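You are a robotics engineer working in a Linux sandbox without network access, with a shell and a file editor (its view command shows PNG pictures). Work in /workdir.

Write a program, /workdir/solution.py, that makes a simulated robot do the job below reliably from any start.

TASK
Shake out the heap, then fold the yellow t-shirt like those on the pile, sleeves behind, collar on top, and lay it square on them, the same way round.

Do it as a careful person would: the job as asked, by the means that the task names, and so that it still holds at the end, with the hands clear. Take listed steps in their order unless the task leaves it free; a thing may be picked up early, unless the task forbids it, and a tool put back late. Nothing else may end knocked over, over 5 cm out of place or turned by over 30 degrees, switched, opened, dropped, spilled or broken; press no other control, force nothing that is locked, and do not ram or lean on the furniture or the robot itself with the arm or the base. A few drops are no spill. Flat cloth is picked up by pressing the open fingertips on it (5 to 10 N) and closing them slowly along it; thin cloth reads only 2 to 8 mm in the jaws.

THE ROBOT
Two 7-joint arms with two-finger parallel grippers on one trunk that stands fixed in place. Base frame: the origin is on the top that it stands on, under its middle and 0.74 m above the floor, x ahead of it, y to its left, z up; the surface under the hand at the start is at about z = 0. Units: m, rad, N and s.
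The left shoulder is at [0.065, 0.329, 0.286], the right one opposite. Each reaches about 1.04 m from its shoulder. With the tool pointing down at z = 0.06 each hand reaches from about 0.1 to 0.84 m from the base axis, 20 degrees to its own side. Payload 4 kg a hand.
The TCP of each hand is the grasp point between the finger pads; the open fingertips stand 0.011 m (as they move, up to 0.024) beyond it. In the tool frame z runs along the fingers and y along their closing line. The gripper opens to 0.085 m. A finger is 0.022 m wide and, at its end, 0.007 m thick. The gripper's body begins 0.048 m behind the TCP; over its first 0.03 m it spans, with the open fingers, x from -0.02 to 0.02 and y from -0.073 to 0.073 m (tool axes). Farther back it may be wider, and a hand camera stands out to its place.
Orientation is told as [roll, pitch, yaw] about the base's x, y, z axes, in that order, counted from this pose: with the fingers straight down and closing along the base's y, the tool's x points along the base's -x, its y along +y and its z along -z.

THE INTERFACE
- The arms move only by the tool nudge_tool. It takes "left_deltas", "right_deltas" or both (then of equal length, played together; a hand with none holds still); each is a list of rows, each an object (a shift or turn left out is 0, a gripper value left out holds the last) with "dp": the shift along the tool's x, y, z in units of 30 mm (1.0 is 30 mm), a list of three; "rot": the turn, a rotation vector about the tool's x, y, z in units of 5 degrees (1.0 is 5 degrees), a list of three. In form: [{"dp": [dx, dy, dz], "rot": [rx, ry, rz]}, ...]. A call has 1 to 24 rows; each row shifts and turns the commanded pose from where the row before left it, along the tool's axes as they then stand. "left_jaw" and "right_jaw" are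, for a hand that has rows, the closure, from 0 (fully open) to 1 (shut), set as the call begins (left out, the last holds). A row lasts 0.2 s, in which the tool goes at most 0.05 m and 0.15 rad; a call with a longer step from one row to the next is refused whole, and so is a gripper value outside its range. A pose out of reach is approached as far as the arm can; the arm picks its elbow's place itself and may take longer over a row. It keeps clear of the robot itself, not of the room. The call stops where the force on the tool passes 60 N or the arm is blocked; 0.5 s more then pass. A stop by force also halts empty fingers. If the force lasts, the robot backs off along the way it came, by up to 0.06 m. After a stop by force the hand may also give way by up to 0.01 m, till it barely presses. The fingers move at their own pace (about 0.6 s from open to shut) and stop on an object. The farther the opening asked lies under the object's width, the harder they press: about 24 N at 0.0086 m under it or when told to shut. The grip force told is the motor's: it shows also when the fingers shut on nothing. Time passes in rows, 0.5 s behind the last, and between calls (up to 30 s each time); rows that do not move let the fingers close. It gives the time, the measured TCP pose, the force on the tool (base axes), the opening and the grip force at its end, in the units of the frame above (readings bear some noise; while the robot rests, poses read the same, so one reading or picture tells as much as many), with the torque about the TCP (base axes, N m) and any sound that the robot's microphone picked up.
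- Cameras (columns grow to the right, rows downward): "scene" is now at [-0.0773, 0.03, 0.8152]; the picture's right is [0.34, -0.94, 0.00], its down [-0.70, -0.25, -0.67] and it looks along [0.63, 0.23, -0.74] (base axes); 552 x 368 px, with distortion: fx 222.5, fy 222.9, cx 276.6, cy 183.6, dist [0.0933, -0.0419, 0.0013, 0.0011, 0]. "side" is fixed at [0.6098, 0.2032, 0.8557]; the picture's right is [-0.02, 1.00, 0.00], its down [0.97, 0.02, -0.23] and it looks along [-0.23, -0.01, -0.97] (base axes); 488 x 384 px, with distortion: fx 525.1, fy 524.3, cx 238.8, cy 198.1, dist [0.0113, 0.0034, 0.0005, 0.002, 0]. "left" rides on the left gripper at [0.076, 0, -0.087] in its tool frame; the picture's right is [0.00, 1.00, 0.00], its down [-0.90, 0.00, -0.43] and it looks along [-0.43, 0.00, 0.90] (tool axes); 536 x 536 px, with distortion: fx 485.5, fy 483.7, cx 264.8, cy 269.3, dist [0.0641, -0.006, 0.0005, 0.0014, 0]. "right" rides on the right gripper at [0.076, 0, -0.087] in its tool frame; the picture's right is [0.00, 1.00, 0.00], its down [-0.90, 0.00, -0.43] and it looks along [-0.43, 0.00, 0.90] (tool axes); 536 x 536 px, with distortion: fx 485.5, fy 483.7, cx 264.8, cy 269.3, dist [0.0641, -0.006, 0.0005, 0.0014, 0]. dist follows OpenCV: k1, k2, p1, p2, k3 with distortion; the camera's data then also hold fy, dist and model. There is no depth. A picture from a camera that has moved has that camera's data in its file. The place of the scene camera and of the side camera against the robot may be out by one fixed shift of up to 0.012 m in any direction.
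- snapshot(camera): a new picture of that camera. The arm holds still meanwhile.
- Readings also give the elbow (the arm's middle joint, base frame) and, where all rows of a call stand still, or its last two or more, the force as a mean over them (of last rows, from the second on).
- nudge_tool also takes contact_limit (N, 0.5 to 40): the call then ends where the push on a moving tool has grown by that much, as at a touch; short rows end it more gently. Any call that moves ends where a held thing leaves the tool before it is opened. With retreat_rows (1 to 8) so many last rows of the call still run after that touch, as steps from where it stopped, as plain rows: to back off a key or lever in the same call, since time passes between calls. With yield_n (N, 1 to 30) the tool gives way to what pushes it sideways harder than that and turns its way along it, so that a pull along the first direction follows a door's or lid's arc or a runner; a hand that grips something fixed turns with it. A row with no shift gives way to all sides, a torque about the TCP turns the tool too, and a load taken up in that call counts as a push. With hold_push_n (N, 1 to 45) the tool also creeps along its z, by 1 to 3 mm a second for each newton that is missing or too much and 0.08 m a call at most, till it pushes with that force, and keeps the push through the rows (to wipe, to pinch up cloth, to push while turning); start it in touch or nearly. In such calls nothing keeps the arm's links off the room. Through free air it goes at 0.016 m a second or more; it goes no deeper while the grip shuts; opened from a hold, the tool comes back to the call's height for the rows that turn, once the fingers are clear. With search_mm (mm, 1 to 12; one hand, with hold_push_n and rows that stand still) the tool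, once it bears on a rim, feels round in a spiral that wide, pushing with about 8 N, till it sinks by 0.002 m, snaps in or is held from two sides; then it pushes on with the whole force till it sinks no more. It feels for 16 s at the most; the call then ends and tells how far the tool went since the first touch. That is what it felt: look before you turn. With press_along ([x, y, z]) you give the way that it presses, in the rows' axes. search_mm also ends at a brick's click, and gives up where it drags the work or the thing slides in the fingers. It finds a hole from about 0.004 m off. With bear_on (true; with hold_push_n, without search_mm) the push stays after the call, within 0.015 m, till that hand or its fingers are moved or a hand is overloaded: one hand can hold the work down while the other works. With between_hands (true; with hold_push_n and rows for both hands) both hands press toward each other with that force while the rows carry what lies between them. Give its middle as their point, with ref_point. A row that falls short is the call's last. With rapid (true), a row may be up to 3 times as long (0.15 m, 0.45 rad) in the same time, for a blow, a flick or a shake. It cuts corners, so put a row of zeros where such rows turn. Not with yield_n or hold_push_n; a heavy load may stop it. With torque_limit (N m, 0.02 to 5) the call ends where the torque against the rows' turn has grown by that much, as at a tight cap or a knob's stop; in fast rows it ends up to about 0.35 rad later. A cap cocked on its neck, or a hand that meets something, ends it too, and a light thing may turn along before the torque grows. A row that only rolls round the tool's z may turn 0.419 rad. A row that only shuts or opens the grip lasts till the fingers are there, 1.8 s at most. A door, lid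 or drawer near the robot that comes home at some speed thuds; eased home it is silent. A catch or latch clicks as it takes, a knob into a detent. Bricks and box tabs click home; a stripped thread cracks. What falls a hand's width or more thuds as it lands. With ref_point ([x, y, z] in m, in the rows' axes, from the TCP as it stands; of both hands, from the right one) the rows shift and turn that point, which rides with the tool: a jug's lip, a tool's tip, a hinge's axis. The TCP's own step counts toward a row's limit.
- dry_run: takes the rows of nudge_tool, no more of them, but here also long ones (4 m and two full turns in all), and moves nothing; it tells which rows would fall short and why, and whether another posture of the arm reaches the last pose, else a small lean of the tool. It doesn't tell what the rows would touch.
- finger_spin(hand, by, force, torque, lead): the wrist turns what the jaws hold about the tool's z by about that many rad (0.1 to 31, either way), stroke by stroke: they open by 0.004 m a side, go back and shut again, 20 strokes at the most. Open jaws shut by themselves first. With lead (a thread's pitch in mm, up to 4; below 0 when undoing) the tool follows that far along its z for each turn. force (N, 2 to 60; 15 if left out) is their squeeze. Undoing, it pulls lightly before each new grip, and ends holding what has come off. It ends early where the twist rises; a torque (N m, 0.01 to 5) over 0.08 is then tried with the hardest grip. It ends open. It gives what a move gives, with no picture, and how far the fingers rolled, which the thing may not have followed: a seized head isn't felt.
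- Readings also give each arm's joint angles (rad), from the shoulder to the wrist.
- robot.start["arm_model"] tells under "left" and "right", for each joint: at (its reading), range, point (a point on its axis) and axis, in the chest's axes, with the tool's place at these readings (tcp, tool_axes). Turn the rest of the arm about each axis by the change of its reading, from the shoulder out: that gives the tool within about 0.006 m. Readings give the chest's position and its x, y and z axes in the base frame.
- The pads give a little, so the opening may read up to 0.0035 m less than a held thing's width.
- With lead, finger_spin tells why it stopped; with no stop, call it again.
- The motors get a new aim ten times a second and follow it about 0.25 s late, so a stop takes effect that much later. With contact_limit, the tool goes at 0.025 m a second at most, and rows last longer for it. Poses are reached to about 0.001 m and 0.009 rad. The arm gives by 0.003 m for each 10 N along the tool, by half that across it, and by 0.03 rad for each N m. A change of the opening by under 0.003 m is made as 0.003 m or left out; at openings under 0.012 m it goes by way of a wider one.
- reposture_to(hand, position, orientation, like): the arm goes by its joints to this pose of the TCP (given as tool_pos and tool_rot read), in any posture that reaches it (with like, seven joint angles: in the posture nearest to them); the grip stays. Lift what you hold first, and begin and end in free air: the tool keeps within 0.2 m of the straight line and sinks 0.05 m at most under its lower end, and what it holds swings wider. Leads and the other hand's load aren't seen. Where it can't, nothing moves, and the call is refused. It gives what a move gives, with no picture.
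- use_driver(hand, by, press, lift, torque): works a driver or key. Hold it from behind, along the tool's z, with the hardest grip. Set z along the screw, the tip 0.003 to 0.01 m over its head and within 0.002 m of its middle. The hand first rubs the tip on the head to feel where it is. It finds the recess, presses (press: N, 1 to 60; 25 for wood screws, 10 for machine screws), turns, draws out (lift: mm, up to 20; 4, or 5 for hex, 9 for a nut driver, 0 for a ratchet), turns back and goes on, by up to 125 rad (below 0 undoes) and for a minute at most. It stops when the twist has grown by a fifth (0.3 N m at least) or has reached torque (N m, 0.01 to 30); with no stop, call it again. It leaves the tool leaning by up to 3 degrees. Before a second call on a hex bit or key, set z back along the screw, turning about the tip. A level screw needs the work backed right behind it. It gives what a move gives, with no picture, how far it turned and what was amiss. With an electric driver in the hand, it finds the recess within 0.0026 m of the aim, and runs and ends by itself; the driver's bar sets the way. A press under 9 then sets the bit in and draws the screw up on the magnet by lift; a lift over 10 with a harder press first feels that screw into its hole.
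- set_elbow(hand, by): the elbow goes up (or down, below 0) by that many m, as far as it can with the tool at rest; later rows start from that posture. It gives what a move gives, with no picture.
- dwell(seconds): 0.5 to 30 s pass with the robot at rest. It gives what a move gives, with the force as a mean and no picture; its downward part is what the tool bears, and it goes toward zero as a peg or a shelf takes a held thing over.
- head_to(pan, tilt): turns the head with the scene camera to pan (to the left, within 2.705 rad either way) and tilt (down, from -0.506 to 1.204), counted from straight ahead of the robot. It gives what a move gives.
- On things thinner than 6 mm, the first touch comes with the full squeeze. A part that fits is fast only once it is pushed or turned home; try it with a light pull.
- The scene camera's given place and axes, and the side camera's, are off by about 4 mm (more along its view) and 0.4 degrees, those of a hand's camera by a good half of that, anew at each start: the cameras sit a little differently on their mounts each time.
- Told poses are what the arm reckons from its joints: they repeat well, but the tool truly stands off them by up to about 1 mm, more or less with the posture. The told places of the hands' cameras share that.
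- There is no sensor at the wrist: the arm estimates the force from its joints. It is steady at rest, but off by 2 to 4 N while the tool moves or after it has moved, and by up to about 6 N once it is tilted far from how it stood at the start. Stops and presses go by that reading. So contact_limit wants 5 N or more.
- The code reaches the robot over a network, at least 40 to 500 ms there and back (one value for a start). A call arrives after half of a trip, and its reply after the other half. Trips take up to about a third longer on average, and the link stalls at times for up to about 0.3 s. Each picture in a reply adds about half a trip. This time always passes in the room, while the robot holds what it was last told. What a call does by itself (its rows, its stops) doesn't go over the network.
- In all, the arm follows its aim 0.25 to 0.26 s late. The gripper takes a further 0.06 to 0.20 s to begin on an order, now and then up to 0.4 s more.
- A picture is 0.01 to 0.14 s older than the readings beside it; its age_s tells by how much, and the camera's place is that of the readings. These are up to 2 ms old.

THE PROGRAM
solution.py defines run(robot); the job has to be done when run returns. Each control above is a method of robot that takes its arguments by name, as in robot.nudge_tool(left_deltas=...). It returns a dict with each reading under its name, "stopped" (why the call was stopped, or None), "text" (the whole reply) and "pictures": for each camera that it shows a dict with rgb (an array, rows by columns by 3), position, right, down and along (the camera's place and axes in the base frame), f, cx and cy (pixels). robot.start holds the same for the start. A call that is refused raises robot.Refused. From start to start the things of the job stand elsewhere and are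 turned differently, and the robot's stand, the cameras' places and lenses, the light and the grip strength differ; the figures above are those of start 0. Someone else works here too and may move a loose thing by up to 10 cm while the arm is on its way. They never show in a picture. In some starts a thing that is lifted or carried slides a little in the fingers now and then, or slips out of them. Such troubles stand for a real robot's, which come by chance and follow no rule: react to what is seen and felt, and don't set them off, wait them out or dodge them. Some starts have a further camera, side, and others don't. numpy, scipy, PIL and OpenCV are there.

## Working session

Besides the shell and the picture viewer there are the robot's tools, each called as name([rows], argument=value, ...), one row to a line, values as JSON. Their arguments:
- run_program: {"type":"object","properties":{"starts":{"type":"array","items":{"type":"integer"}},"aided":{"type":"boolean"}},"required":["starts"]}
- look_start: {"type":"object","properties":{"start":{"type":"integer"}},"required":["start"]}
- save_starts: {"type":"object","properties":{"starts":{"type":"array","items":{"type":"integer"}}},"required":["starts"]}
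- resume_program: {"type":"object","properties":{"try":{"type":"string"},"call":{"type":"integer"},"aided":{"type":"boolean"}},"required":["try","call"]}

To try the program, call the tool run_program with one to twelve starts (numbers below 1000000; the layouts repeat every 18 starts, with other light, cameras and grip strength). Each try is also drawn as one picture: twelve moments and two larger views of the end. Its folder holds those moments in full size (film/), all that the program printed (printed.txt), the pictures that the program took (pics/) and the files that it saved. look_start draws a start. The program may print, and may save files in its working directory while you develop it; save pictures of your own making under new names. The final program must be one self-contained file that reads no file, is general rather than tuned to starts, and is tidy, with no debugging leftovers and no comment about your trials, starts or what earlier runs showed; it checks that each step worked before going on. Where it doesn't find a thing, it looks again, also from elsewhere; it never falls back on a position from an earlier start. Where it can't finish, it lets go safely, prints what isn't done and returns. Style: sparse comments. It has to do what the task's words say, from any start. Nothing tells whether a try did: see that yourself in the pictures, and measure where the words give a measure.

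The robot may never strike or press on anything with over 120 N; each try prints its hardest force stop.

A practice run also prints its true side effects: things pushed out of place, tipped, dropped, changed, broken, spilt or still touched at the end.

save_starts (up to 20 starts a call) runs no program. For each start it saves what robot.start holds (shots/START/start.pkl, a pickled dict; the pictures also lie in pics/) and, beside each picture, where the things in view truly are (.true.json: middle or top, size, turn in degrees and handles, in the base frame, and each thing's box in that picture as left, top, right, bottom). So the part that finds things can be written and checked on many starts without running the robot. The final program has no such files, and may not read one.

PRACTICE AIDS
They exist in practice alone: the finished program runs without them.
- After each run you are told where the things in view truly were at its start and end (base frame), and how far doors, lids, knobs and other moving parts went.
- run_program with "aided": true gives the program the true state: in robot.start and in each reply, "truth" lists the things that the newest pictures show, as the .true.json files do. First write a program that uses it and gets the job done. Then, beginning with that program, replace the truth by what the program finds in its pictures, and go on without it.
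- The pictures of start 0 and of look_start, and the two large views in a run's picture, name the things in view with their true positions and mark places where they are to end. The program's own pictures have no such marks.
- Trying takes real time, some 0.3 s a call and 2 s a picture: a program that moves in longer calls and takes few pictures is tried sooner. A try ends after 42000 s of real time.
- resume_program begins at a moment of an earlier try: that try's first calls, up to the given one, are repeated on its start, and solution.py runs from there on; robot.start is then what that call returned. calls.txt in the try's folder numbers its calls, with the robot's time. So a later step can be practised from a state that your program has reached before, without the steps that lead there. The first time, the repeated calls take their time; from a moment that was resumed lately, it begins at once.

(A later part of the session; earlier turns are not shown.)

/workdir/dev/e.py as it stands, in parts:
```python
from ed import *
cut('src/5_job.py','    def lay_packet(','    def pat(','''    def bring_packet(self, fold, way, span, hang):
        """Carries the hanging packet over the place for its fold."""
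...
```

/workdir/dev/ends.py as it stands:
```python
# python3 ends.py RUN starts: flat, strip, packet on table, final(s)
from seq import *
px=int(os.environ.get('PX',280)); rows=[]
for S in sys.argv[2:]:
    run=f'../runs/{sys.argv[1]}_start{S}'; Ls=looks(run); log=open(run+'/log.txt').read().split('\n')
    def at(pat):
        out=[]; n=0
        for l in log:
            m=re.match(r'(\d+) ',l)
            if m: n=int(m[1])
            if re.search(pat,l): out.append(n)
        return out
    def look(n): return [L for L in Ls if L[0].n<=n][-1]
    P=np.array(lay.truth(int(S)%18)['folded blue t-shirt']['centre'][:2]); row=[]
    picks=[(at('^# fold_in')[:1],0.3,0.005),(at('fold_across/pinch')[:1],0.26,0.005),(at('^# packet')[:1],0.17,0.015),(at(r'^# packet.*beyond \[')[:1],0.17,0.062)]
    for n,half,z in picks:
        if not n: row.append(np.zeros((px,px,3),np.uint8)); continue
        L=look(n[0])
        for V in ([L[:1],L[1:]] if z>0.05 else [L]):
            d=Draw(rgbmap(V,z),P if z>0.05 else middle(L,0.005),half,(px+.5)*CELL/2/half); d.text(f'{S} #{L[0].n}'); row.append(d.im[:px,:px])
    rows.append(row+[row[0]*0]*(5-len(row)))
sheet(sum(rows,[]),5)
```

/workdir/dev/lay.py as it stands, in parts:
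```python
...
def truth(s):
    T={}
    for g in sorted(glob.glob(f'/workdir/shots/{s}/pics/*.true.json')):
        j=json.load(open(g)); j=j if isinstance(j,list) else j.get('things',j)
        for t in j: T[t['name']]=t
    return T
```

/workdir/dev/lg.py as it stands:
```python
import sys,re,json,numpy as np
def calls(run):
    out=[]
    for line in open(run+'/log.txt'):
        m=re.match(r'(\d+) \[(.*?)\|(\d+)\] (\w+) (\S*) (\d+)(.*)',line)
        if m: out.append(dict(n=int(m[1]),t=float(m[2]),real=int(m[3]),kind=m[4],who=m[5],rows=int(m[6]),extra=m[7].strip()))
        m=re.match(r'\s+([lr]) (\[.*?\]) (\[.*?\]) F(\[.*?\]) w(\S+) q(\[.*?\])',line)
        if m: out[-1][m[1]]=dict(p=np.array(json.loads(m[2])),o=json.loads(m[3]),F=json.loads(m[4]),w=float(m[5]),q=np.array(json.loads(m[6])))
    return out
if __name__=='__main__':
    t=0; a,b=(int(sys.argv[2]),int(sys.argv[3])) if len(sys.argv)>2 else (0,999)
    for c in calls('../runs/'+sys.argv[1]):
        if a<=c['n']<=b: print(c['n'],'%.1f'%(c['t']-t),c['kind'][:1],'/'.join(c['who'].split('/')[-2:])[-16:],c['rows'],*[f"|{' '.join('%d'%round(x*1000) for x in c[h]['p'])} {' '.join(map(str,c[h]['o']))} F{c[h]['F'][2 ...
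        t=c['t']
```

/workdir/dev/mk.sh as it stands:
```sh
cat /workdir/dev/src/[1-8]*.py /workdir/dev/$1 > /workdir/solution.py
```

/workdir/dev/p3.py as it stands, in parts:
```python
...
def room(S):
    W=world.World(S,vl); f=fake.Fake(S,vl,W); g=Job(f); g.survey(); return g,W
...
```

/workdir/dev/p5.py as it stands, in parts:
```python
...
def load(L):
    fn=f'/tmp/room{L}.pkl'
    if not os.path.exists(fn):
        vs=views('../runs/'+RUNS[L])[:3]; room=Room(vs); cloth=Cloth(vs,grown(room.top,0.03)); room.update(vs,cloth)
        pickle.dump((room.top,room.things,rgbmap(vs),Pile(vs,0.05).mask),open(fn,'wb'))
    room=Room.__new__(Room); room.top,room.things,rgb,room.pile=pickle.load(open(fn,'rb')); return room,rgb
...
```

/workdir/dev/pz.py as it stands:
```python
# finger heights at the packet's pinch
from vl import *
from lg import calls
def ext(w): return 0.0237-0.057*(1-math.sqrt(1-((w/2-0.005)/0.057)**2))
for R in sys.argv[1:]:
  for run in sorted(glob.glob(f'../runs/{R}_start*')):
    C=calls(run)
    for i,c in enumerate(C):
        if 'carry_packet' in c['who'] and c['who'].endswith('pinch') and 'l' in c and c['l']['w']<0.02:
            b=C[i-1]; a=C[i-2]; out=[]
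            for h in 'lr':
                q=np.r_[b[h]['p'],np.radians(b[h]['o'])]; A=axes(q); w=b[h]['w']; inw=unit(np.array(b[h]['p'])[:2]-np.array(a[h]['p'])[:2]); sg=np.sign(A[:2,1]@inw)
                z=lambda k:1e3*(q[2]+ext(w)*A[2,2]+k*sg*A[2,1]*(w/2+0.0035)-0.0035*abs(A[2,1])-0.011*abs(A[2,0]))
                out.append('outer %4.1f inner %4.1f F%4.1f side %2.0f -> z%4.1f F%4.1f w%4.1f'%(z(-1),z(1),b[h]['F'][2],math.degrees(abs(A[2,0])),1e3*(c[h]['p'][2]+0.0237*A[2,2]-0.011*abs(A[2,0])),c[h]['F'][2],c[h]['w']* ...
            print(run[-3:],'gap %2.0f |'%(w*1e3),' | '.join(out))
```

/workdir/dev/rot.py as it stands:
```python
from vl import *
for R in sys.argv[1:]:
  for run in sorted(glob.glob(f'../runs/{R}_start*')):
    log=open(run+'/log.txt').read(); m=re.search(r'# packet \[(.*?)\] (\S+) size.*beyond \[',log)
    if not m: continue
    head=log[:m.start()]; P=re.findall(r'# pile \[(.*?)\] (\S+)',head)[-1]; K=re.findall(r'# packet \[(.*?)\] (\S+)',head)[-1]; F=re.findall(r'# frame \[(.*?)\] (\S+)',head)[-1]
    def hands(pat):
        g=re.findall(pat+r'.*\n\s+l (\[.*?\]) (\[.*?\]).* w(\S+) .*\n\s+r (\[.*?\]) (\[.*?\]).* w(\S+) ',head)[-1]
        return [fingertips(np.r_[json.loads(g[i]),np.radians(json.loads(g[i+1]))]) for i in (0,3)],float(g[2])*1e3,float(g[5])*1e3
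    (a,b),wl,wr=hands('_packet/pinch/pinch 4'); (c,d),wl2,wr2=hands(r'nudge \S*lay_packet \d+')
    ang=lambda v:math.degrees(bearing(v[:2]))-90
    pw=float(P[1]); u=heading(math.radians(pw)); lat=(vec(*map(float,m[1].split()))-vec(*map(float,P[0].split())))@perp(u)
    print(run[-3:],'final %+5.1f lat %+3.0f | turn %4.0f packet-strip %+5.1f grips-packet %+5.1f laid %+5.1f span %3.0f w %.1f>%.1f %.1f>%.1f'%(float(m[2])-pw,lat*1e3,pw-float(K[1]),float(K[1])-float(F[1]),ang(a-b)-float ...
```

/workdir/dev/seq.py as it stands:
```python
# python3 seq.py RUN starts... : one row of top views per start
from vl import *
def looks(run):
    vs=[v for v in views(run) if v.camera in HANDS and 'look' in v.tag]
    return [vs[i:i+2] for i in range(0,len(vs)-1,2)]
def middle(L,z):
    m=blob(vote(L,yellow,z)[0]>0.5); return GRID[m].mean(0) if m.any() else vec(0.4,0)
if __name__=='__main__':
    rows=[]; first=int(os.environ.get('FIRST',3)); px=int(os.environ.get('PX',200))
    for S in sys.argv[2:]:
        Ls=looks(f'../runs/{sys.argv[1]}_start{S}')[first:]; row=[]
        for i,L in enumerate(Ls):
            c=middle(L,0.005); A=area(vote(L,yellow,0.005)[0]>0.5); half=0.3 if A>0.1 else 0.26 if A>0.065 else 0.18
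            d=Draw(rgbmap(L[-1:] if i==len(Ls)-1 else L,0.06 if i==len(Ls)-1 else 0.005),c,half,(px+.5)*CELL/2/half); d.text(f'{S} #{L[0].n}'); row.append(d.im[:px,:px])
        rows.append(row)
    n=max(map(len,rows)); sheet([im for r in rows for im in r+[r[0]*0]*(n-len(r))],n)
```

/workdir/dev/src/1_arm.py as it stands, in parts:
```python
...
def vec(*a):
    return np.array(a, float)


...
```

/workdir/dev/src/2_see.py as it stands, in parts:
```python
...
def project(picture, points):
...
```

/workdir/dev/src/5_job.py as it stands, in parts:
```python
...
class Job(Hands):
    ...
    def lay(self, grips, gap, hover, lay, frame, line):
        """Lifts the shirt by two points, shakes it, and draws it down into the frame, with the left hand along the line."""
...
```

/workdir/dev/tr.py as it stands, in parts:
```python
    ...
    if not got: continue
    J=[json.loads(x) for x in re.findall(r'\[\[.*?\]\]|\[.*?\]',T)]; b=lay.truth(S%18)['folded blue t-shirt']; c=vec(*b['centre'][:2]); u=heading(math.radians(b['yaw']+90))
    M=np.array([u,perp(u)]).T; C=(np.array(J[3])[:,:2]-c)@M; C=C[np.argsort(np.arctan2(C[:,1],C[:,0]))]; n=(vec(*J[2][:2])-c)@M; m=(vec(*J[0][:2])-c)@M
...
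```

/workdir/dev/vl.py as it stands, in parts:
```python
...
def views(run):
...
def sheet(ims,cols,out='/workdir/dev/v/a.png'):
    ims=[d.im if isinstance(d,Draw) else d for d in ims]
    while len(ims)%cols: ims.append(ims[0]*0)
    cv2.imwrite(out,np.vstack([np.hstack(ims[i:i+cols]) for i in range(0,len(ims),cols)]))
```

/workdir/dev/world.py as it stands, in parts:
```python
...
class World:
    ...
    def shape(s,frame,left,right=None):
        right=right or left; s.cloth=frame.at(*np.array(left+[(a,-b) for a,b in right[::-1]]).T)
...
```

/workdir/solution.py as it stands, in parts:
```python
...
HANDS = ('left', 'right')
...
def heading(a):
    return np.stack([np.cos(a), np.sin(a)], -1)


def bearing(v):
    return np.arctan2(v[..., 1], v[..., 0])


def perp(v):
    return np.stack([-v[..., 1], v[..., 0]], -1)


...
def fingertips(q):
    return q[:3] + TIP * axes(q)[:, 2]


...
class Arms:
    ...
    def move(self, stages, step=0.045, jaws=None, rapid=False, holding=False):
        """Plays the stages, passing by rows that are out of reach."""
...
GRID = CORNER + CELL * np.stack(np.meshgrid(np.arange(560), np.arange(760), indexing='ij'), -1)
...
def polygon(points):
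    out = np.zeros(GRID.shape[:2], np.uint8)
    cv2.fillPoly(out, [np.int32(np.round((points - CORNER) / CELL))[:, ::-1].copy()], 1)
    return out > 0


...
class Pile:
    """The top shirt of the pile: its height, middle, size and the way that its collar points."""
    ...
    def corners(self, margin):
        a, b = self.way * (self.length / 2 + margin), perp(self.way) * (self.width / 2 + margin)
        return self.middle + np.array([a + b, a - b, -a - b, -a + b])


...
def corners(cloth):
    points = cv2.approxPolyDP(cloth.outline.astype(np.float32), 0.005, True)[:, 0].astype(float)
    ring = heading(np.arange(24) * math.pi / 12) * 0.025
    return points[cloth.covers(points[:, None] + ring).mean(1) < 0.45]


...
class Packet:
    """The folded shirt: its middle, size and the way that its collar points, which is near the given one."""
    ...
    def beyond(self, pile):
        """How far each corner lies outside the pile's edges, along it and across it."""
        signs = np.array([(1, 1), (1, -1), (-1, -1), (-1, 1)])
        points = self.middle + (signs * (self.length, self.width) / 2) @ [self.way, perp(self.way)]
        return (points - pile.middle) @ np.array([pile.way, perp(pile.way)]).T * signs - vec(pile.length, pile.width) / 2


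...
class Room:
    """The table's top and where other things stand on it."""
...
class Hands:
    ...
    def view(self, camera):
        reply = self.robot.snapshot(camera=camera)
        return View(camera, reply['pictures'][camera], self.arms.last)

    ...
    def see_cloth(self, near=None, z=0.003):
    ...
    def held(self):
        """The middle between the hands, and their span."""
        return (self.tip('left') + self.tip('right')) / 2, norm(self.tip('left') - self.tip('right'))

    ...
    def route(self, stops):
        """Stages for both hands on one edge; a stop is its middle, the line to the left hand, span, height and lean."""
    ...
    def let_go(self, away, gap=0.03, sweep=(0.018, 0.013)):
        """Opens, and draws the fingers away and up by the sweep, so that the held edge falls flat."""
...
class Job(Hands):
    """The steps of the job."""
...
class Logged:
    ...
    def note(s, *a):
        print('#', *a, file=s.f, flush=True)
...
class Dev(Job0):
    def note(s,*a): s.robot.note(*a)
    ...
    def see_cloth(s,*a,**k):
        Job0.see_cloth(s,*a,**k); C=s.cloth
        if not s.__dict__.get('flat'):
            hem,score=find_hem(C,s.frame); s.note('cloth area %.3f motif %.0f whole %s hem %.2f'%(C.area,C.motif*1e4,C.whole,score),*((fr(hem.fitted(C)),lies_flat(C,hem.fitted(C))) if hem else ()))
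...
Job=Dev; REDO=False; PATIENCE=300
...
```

View /workdir/dev/v/a.png

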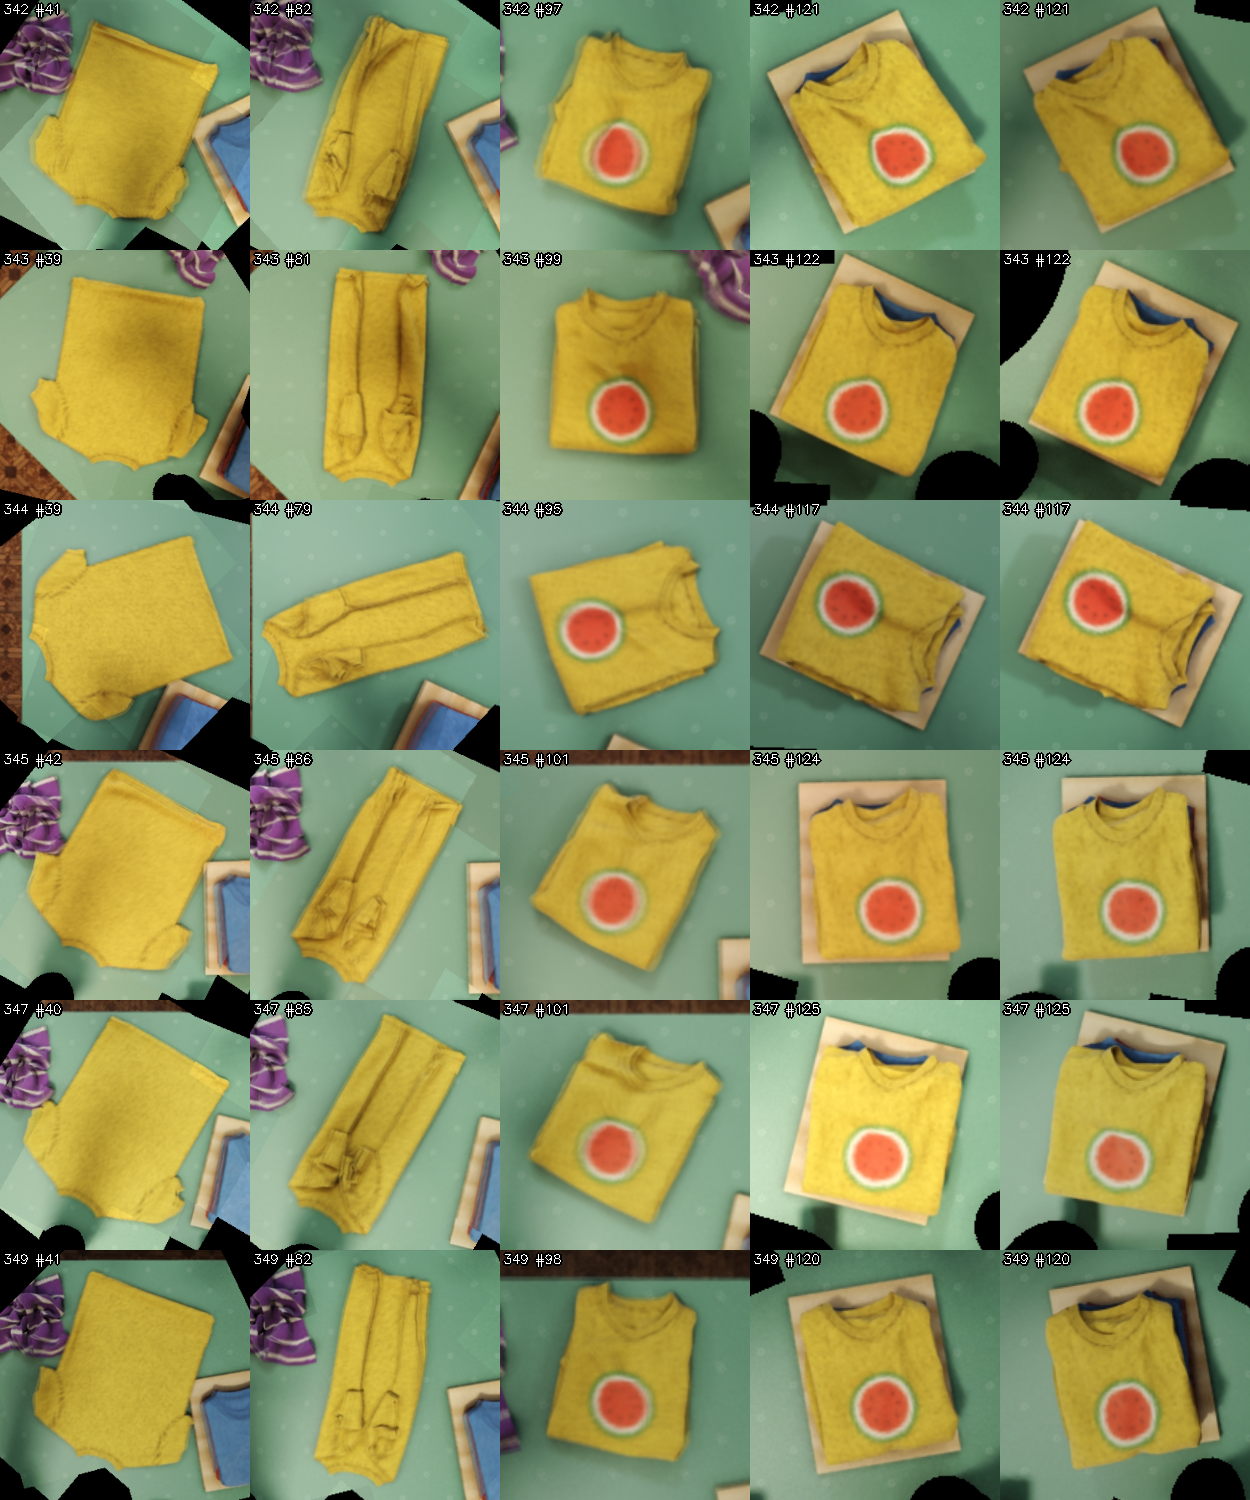

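```bash
cd /workdir/dev; PX=250 python3 ends.py 016 350 351 352 356 358 359; python3 fl.py 016; python3 rot.py 016; python3 pz.py 016
```

```text
342 table: tip-fold [158 153] end-tip [44 53] | pile: tip [59 56] tip-fold [168 164] end-tip [34 41] fold [-109 -111 -108] end [93 94 97]
343 table: tip-fold [156 162] end-tip [44 45] | pile: tip [64 60] tip-fold [164 162] end-tip [39 30] fold [-100 -105 -102] end [103  83  90]
344 table: tip-fold [154 148] end-tip [61 58] | pile: tip [55 55] tip-fold [163 165] end-tip [41 37] fold [-108 -112 -110] end [96 92 92]
345 table: tip-fold [140 145] end-tip [51 72] | pile: tip [46 46] tip-fold [152 150] end-tip [43 64] fold [-106 -107 -104] end [ 89  90 110]
347 table: tip-fold [144 147] end-tip [51 72] | pile: tip [43 48] tip-fold [149 149] end-tip [47 55] fold [-106 -104 -101] end [ 90  83 103]
349 table: tip-fold [143 141] end-tip [66 59] | pile: tip [45 44] tip-fold [151 149] end-tip [58 42] fold [-106 -101 -105] end [103  95  86]
350 table: tip-fold [146 151] end-tip [52 54] | pile: tip [57 55] tip-fold [160 156] end-tip [45 45] fold [-103 -104 -101] end [102 103 100]
351 table: tip-fold [145 148] end-tip [57 72] | pile: tip [47 50] tip-fold [154 160] end-tip [50 53] fold [-107 -104 -110] end [ 97 100 103]
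352 table: tip-fold [153 155] end-tip [42 51] | pile: tip [60 58] tip-fold [149 160] end-tip [42 33] fold [ -89  -95 -102] end [102  98  91]
356 table: tip-fold [145 152] end-tip [53 46] | pile: tip [55 52] tip-fold [141 149] end-tip [46 38] fold [-86 -91 -97] end [101  90  90]
358 table: tip-fold [148 146] end-tip [52 64] | pile: tip [52 53] tip-fold [158 155] end-tip [40 45] fold [-106 -103 -102] end [92 93 98]
359 table: tip-fold [147 149] end-tip [51 62] | pile: tip [54 54] tip-fold [160 162] end-tip [47 51] fold [-106 -111 -108] end [101 102 105]
342 final  +3.8 lat  +0 | turn   47 packet-strip  -0.8 grips-packet  -0.8 laid  -1.5 span 126 w 7.1>6.5 8.8>7.7
343 final  +2.0 lat  +0 | turn  -23 packet-strip  +3.3 grips-packet  +1.7 laid  -1.3 span 128 w 7.1>6.9 6.9>6.4
344 final  -2.6 lat  +5 | turn  -41 packet-strip  -1.8 grips-packet  -1.1 laid  -0.3 span 159 w 9.7>8.4 6.8>6.5
345 final  +3.7 lat  -2 | turn   30 packet-strip  +1.6 grips-packet  -0.4 laid  -0.1 span 127 w 8.0>6.9 8.0>7.6
347 final  +4.6 lat  -4 | turn   14 packet-strip  +2.7 grips-packet  +0.0 laid  +1.7 span 148 w 7.6>6.5 8.8>8.5
349 final  +0.6 lat  +2 | turn   22 packet-strip  +2.4 grips-packet  +0.0 laid  -0.5 span 115 w 8.5>7.6 8.7>8.0
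350 final  +1.5 lat  -2 | turn   80 packet-strip  +0.4 grips-packet  +0.5 laid  -0.9 span 129 w 7.3>6.0 9.9>8.1
351 final  -2.0 lat  -0 | turn    9 packet-strip  +2.6 grips-packet  +0.5 laid  +1.0 span 138 w 10.5>8.0 10.5>9.5
352 final  -3.7 lat  +5 | turn   41 packet-strip  +0.0 grips-packet  +0.4 laid  -1.1 span 125 w 8.7>7.6 8.0>7.1
356 final  -3.1 lat  +2 | turn   17 packet-strip  +2.2 grips-packet  +0.3 laid  -1.1 span 141 w 11.5>10.9 9.5>8.4
358 final  +0.6 lat  -4 | turn   39 packet-strip  +4.7 grips-packet  -1.3 laid  +0.4 span 135 w 7.2>6.4 7.6>7.6
359 final  -0.6 lat  +0 | turn   48 packet-strip  +1.2 grips-packet  -0.8 laid  +0.1 span 140 w 8.7>7.3 8.4>6.7
342 gap 56 | outer  2.2 inner 11.8 F 2.8 side  5 -> z 7.3 F 9.3 w 7.1 | outer  1.8 inner 10.8 F 4.5 side 11 -> z 6.5 F 8.9 w 8.8
343 gap 51 | outer  0.6 inner  9.6 F 2.5 side  0 -> z 6.8 F11.0 w 7.1 | outer  2.6 inner  6.9 F 4.1 side 30 -> z 6.1 F 8.0 w 6.9
344 gap 59 | outer  3.3 inner  7.9 F 3.6 side  5 -> z 6.0 F10.5 w 9.7 | outer  0.8 inner  9.7 F 3.0 side 10 -> z 3.9 F 7.2 w 6.8
345 gap 72 | outer  0.4 inner 11.9 F 3.3 side  5 -> z 5.5 F16.5 w 8.0 | outer  0.9 inner 12.1 F 1.1 side  5 -> z 5.0 F14.2 w 8.0
347 gap 70 | outer  0.8 inner 11.7 F 3.3 side  0 -> z 6.0 F19.4 w 7.6 | outer  6.1 inner 16.9 F-0.2 side  5 -> z 7.6 F 5.9 w 8.8
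349 gap 69 | outer  0.9 inner 11.9 F 0.8 side 10 -> z 5.7 F12.5 w 8.5 | outer  2.9 inner 14.5 F 2.6 side  5 -> z 7.1 F10.9 w 8.7
350 gap 53 | outer -0.7 inner  8.5 F 3.0 side 15 -> z 4.2 F10.3 w 7.3 | outer  1.0 inner  9.2 F 2.7 side 16 -> z 5.4 F10.5 w 9.9
351 gap 71 | outer  2.2 inner 12.8 F 4.2 side  1 -> z 6.5 F18.1 w10.5 | outer  5.5 inner 16.4 F 1.5 side  1 -> z 7.4 F 8.9 w10.5
352 gap 54 | outer  0.8 inner 10.2 F 4.5 side 10 -> z 6.2 F10.5 w 8.7 | outer  2.0 inner 10.1 F 4.0 side  6 -> z 6.3 F10.3 w 8.0
356 gap 53 | outer  2.5 inner 11.4 F 1.5 side  1 -> z 6.5 F 6.7 w11.5 | outer  2.0 inner 10.3 F 4.8 side  6 -> z 7.0 F10.1 w 9.5
358 gap 62 | outer  0.7 inner 10.8 F 4.6 side  5 -> z 5.2 F14.6 w 7.2 | outer  3.9 inner 14.0 F 0.1 side  5 -> z 6.9 F 6.8 w 7.6
359 gap 60 | outer  0.5 inner 10.4 F 3.3 side  5 -> z 5.8 F15.6 w 8.7 | outer  0.9 inner  9.8 F 4.0 side  5 -> z 4.9 F13.2 w 8.4
```

View /workdir/dev/v/a.png

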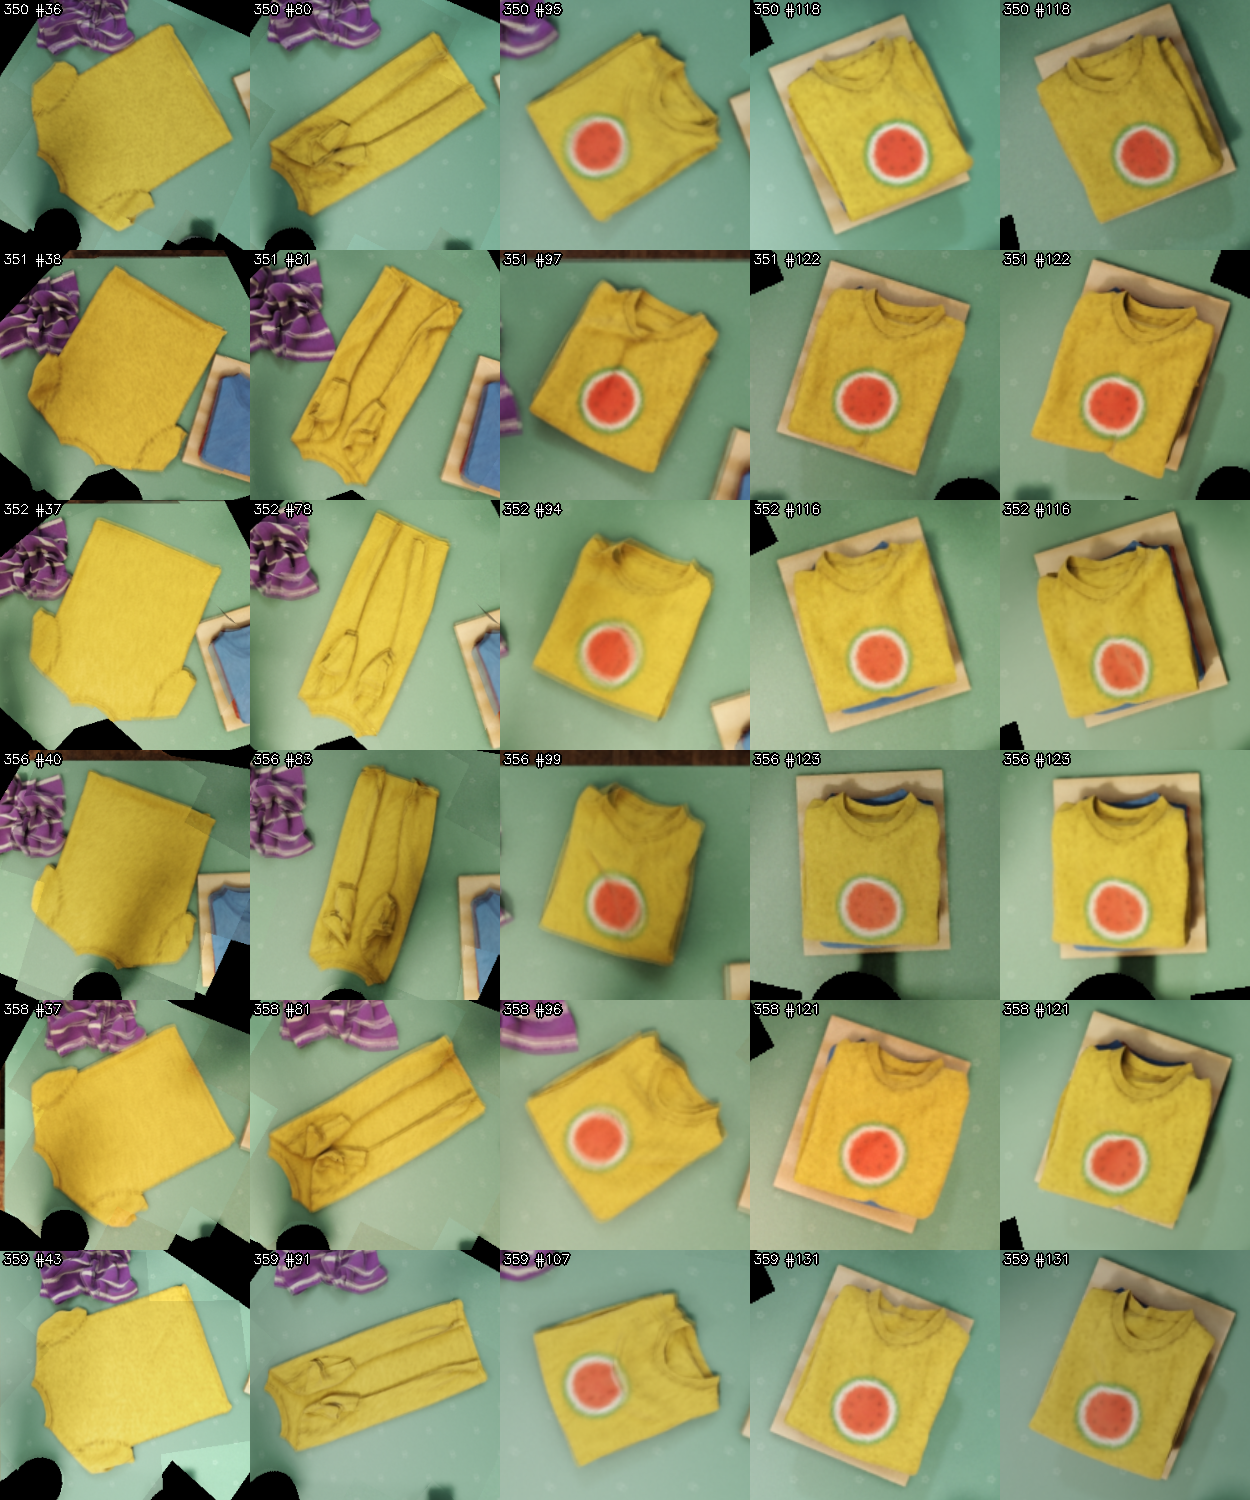

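```bash
cd /workdir/dev; cat > cl.py <<'EOF'
# close-ups: hanging (left,right) and final (left,right) raw pictures
from seq import *
rows=[]
for S in sys.argv[2:]:
    vs=views(f'../runs/{sys.argv[1]}_start{S}'); H=[v for v in vs if 'bring_packet' in v.tag][:2]; F=vs[-2:]; row=[]
    for v in H: row.append(cv2.resize(v.picture['rgb'][...,::-1],(340,340),interpolation=cv2.INTER_AREA))
    P=np.array(lay.truth(int(S)%18)['folded blue t-shirt']['centre'])
    for v in F:
        u,w=project(v.picture,P+vec(0,0,0.02))[0].astype(int); im=np.pad(v.picture['rgb'][...,::-1],((200,200),(200,200),(0,0)))[w+200-140:w+200+140,u+200-140:u+200+140]
        row.append(cv2.resize(im,(340,340),interpolation=cv2.INTER_CUBIC))
    cv2.putText(row[0],S,(3,18),0,0.6,(0,0,0),2); rows+=row
sheet(rows,4)
EOF
python3 cl.py 016 352 356 344 359; ls ../runs/016_start356/film ../runs/016_start352/film | tr '\n' ' '; grep -A2 "lay_packet\|bring_packet\|pat " ../runs/016_start356/log.txt | cut -c1-130
```

```text
../runs/016_start352/film: 00_0s.png 01_17s.png 02_31s.png 03_52s.png 04_72s.png 05_84s.png 06_103s.png 07_117s.png 08_140s.png 09_170s.png 10_189s.png 11_219s.png  ../runs/016_start356/film: 00_0s.png 01_15s.png 02_41s.png 03_60s.png 04_83s.png 05_101s.png 06_115s.png 07_141s.png 08_168s.png 09_205s.png 10_246s.png 11_285s.png 110 [250.7|5680] nudge stack/stack/attempt/attempt/logged/carry_packet/bring_packet 17
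      l [0.1374, 0.0515, 0.2696] [254, -21, 0] F[1.5, -2.0, 0.5] w0.0109 q[0.96, 0.13, -0.01, 1.91, -0.3, 1.32, -2.16]
      r [0.1357, -0.0967, 0.2672] [-263, -7, -7] F[1.2, 1.4, 2.8] w0.0088 q[1.58, 0.0, 0.42, 2.01, -0.07, 1.28, -2.59]
--
113 [254.9|5915] nudge stack/stack/attempt/attempt/logged/carry_packet/lay_packet 11
      l [0.2913, 0.0578, 0.0932] [254, -34, -1] F[0.9, -1.2, 2.1] w0.0109 q[0.62, 0.75, 0.08, 1.71, -0.4, 1.23, -1.61]
      r [0.2937, -0.0924, 0.0914] [-263, -34, -1] F[0.5, 0.9, 0.8] w0.0084 q[0.78, 0.76, 0.38, 1.76, -0.49, 1.3, -1.58]
114 [257.9|5994] nudge stack/stack/attempt/attempt/logged/carry_packet/lay_packet/let_go 7
      l [0.3186, 0.06, 0.1782] [254, -34, -1] F[1.0, 0.9, 1.3] w0.0409 q[0.61, 0.65, 0.1, 1.56, -0.36, 1.48, -1.67]
      r [0.3231, -0.091, 0.1753] [-263, -34, -1] F[-0.2, -1.3, -0.3] w0.0403 q[0.76, 0.66, 0.4, 1.6, -0.43, 1.54, -1.66]
115 [260.4|6010] nudge stack/stack/pat 8
      l [0.2835, 0.0366, 0.0919] [254, 0, 0] F[0.6, 0.5, 2.4] w0.0508 q[1.04, 0.48, 0.17, 2.07, -0.13, 0.62, -2.08]
      r [0.2884, -0.0786, 0.092] [-263, 0, 7] F[0.1, -2.1, 2.6] w0.0508 q[1.02, 0.4, 0.34, 2.26, -0.51, 0.48, -1.7]
116 [262.0|6059] nudge stack/stack/pat 4
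      l [0.2836, 0.0361, 0.0902] [254, 0, 0] F[0.5, 0.4, 3.0] w0.0508 q[1.04, 0.48, 0.17, 2.07, -0.13, 0.61, -2.08]
      r [0.2881, -0.079, 0.0904] [-263, 0, 7] F[0.3, -2.3, 2.9] w0.0508 q[1.01, 0.4, 0.34, 2.26, -0.52, 0.47, -1.69]
117 [263.4|6096] nudge stack/stack/pat 2
      l [0.2846, 0.0361, 0.1467] [254, 0, 0] F[1.2, 0.0, 0.5] w0.0508 q[1.06, 0.36, 0.19, 2.0, -0.09, 0.79, -2.11]
      r [0.2877, -0.0791, 0.1482] [-263, 0, 7] F[1.6, -1.9, -1.1] w0.0504 q[1.12, 0.26, 0.45, 2.19, -0.34, 0.66, -1.86]
118 [265.3|6118] nudge stack/stack/pat 5
      l [0.2141, 0.0335, 0.0918] [254, 0, 0] F[1.8, 0.0, 2.3] w0.0508 q[1.2, 0.42, 0.15, 2.17, -0.11, 0.56, -2.26]
      r [0.2184, -0.0822, 0.0933] [-263, 0, 7] F[0.0, -0.3, 2.9] w0.0504 q[1.18, 0.32, 0.31, 2.4, -0.48, 0.38, -1.88]
119 [267.0|6179] nudge stack/stack/pat 4
      l [0.2147, 0.0333, 0.0896] [254, 0, 0] F[0.6, 0.2, 3.4] w0.0508 q[1.2, 0.43, 0.15, 2.18, -0.12, 0.55, -2.26]
      r [0.218, -0.0823, 0.091] [-263, 0, 7] F[-1.5, -0.7, 3.0] w0.0504 q[1.17, 0.32, 0.3, 2.4, -0.49, 0.37, -1.87]
120 [268.2|6216] nudge stack/stack/pat 2
      l [0.2145, 0.0338, 0.1468] [254, 0, 0] F[1.7, 0.5, 1.8] w0.0508 q[1.23, 0.3, 0.18, 2.11, -0.08, 0.74, -2.3]
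      r [0.2181, -0.0816, 0.149] [-263, 0, 7] F[-0.6, -1.7, 0.2] w0.0504 q[1.32, 0.16, 0.45, 2.32, -0.26, 0.6, -2.11]
```

View /workdir/dev/v/a.png

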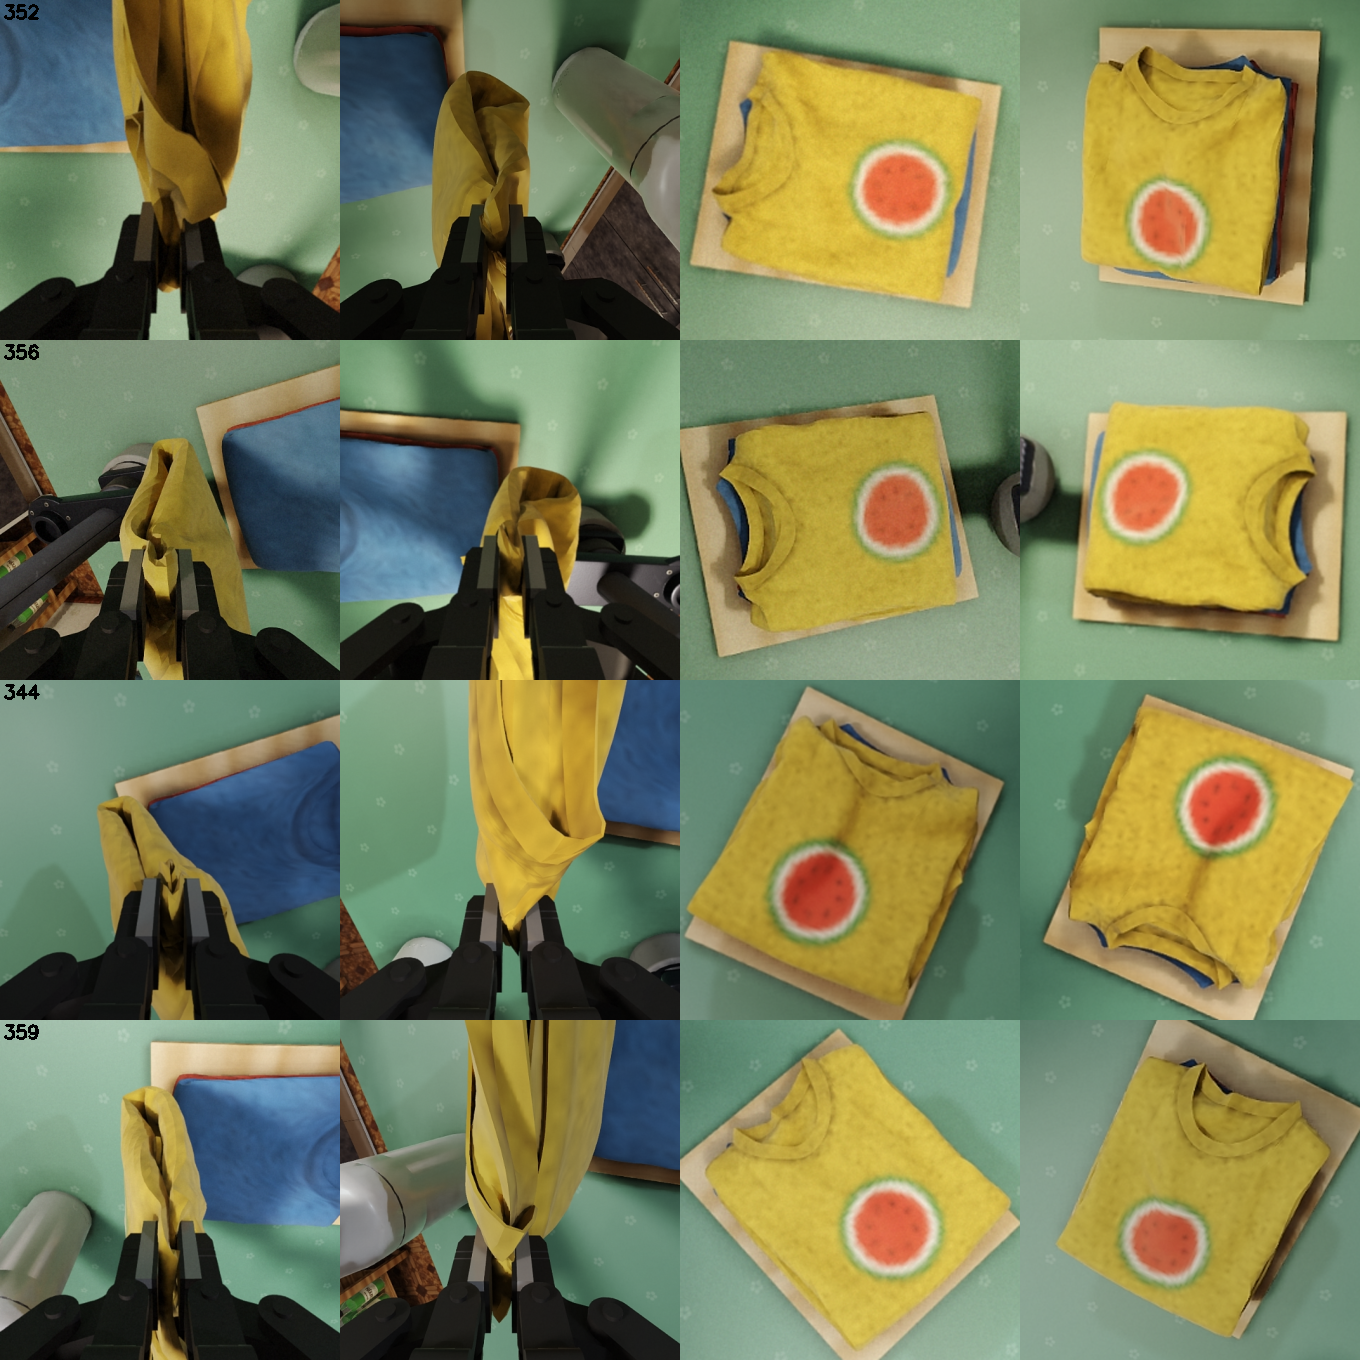

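```bash
cd /workdir/dev; grep -n "^1[01][0-9]\b" ../runs/016_start356/calls.txt | cut -c1-160 | head -24; cat > x6.py <<'EOF'


def run(robot):
    robot=Logged(robot); job=Job(robot); arms=job.arms
    job.room=Room.__new__(Room); job.room.top=np.ones(GRID.shape[:2],bool); job.room.things=~job.room.top
    P=job.pile=Pile.__new__(Pile); P.middle,P.way,P.top,P.length,P.width=vec(0.2262,-0.0223),heading(math.radians(2.0)),0.052,0.221,0.181; P.mask=polygon(P.corners(0))
    job.yaws={h:arms.aim[h][3] for h in HANDS}; way=P.way; job.line=perp(way)
    mid,span=job.held(); hang=np.mean([fingertips(arms.aim[h])[2] for h in HANDS])-P.top-0.035; fold=mid-way*0.013; level=P.top
    robot.note('hang',hang,'span',span,'fold',fold)
    exec(VARIANT,{**globals(),**locals()})
    job.cloth=None; job.see_cloth(P.middle,P.top+0.015); K=Packet(job.cloth,way)
    print('packet',K.middle.round(4),'%.1f size %.3f %.3f fill %.2f'%(math.degrees(bearing(K.way)),K.length,K.width,K.fill),(K.beyond(P)*1000).round().astype(int).tolist())
EOF
cat > var.py <<'EOF'
VARIANT='''
stops = [(fold + way * (0.013 + k * hang * math.cos(a)), level + z + k * hang * math.sin(a), math.cos(a)) for a, k, z in ((1.54, 1, 0), (1.1, 0.93, 0.008), (0.7, 0.9, 0.008), (0.35, 0.91, 0.008))]
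stops.append((fold + way * (hang + 0.008), level + 0.013, 1))
for st in job.route([(m, perp(way), span, z, -0.6 * k * way) for m, z, k in stops]):
    arms.move([st], 0.03)
    for c in ('left','right','side'):
        try: job.view(c)
        except Exception as e: pass
job.let_go(way, 0.04)
'''
EOF
sh mk.sh x6.py; cat var.py >> ../solution.py; python3 -c "import ast;ast.parse(open('/workdir/solution.py').read())"; ls ../runs/016_start356/pics | head -5
```

```text
100:100 228.9 s snapshot
101:101 233.1 s nudge_tool
102:102 234.4 s set_elbow
103:103 236.4 s set_elbow
104:104 236.8 s snapshot
105:105 237.4 s snapshot
106:106 239.4 s nudge_tool
107:107 241.2 s nudge_tool
108:108 244.1 s nudge_tool
109:109 246.3 s nudge_tool
110:110 250.7 s nudge_tool
111:111 251.0 s snapshot
112:112 251.6 s snapshot
113:113 254.9 s nudge_tool
114:114 257.9 s nudge_tool
115:115 260.4 s nudge_tool
116:116 262.0 s nudge_tool
117:117 263.4 s nudge_tool
118:118 265.3 s nudge_tool
119:119 267.0 s nudge_tool
000_left.json
000_left.png
000_right.json
000_right.png
000_scene.json
```

```bash
cd /workdir/dev; sed -i "s/'side')/'scene')/" var.py; sh mk.sh x6.py; cat var.py >> ../solution.py
```

```text
(no output)
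```

resume_program(try="016_start356", call=110)

```text
start 356: the program ran to its end; ended at 278 s after 26 calls; force stops 0; side effects: none; picture: runs/017_start356/film.png
truly, at the start (base frame, m): yellow t-shirt middle [0.479, 0.248, 0.032], its own corners (two of the hem, then the upper outer ends) [[0.402, 0.228, 0.001], [0.472, 0.25, 0.001], [0.546, 0.16, 0.001], [0.411, 0.313, 0.001]], the middle of its top edge [0.566, 0.241, 0.005], 20% lying open; folded blue t-shirt middle [0.223, -0.025, 0.041], turned -87.0 degrees; folded red t-shirt middle [0.228, -0.027, 0.02], turned -88.0 degrees; washing board middle [0.224, -0.027, 0.005], turned -87.0 degrees; purple towel middle [0.498, 0.523, 0.016], its own corners [[0.43, 0.397, 0.001], [0.593, 0.419, 0.012], [0.553, 0.626, 0.001], [0.409, 0.628, 0.001]], 29% lying open
truly, at the end (base frame, m): yellow t-shirt middle [0.228, -0.02, 0.069], its own corners (two of the hem, then the upper outer ends) [[0.297, 0.032, 0.068], [0.283, -0.049, 0.076], [0.223, -0.051, 0.07], [0.239, 0.03, 0.075]], the middle of its top edge [0.322, -0.027, 0.053], 24% lying open; folded blue t-shirt middle [0.223, -0.025, 0.041], turned -87.0 degrees
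packet [ 0.2407 -0.0212] 0.9 size 0.204 0.182 fill 0.75 [[8, -1], [4, 2], [-21, -2], [-25, 3]]
```

```bash
cd /workdir/dev; ls ../runs/017_start356/pics | grep png | tr '\n' ' '; head -12 ../runs/017_start356/log.txt | cut -c1-140; tail -3 ../runs/017_start356/log.txt | cut -c1-100; cat > sv.py <<'EOF'
# stage pictures of a resumed lay
from seq import *
run=glob.glob(f'../runs/{sys.argv[1]}_start*')[0]; P=np.array(lay.truth(int(run.split('start')[-1])%18)['folded blue t-shirt']['centre']); cols={}
for f in sorted(glob.glob(run+'/pics/*.png')):
    if '/000_' in f: continue
    p=load(f); cam=f.split('_')[-1][:-4]; im=p['rgb'][...,::-1]
    if cam=='scene':
        u,w=project(p,P+vec(-0.05,0,0.06))[0].astype(int); im=np.pad(im,((99,99),(99,99),(0,0)))[w+99-55:w+99+55,u+99-55:u+99+55]
    else: im=im[:430,53:483]
    cols.setdefault(cam,[]).append(cv2.resize(im,(250,250),interpolation=cv2.INTER_AREA if cam!='scene' else cv2.INTER_CUBIC))
n=max(map(len,cols.values())); sheet([im for c in cols.values() for im in c+[c[0]*0]*(n-len(c))],n)
EOF
python3 sv.py 017
```

```text
141_left.png 142_right.png 143_scene.png 145_left.png 146_right.png 147_scene.png 149_left.png 150_right.png 151_scene.png 153_left.png 154_right.png 155_scene.png 157_left.png 158_right.png 159_scene.png 164_left.png 165_right.png # hang 0.15851033711047463 span 0.15087881249693202 fold [ 0.11818366 -0.024317  ]
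1 [251.9|42] nudge  2
      l [0.1392, 0.0516, 0.2364] [254, -15, 0] F[1.4, -3.3, 1.4] w0.0109 q[1.01, 0.13, -0.04, 2.0, -0.25, 1.15, -2.23]
      r [0.1383, -0.0966, 0.2352] [-263, -1, -7] F[-1.9, 0.6, 0.5] w0.0088 q[1.62, 0.03, 0.37, 2.09, 0.01, 1.14, -2.7]
2 snap left
3 snap right
4 snap scene
5 [255.0|162] nudge  3
      l [0.202, 0.0542, 0.2167] [254, -15, -1] F[0.7, -2.3, 1.2] w0.0109 q[0.9, 0.23, 0.02, 1.96, -0.24, 1.14, -2.05]
      r [0.2054, -0.0967, 0.2162] [-263, -16, -1] F[1.1, 1.5, 0.6] w0.0088 q[1.15, 0.18, 0.42, 2.03, -0.27, 1.17, -2.05]
6 snap left
7 snap right
      r [0.3426, -0.0935, 0.469] [-88, -15, 30] F[-0.5, -3.0, 2.4] w0.0851 q[-0.08, 0.15, -0.37, 1.3
25 snap left
26 snap right
```

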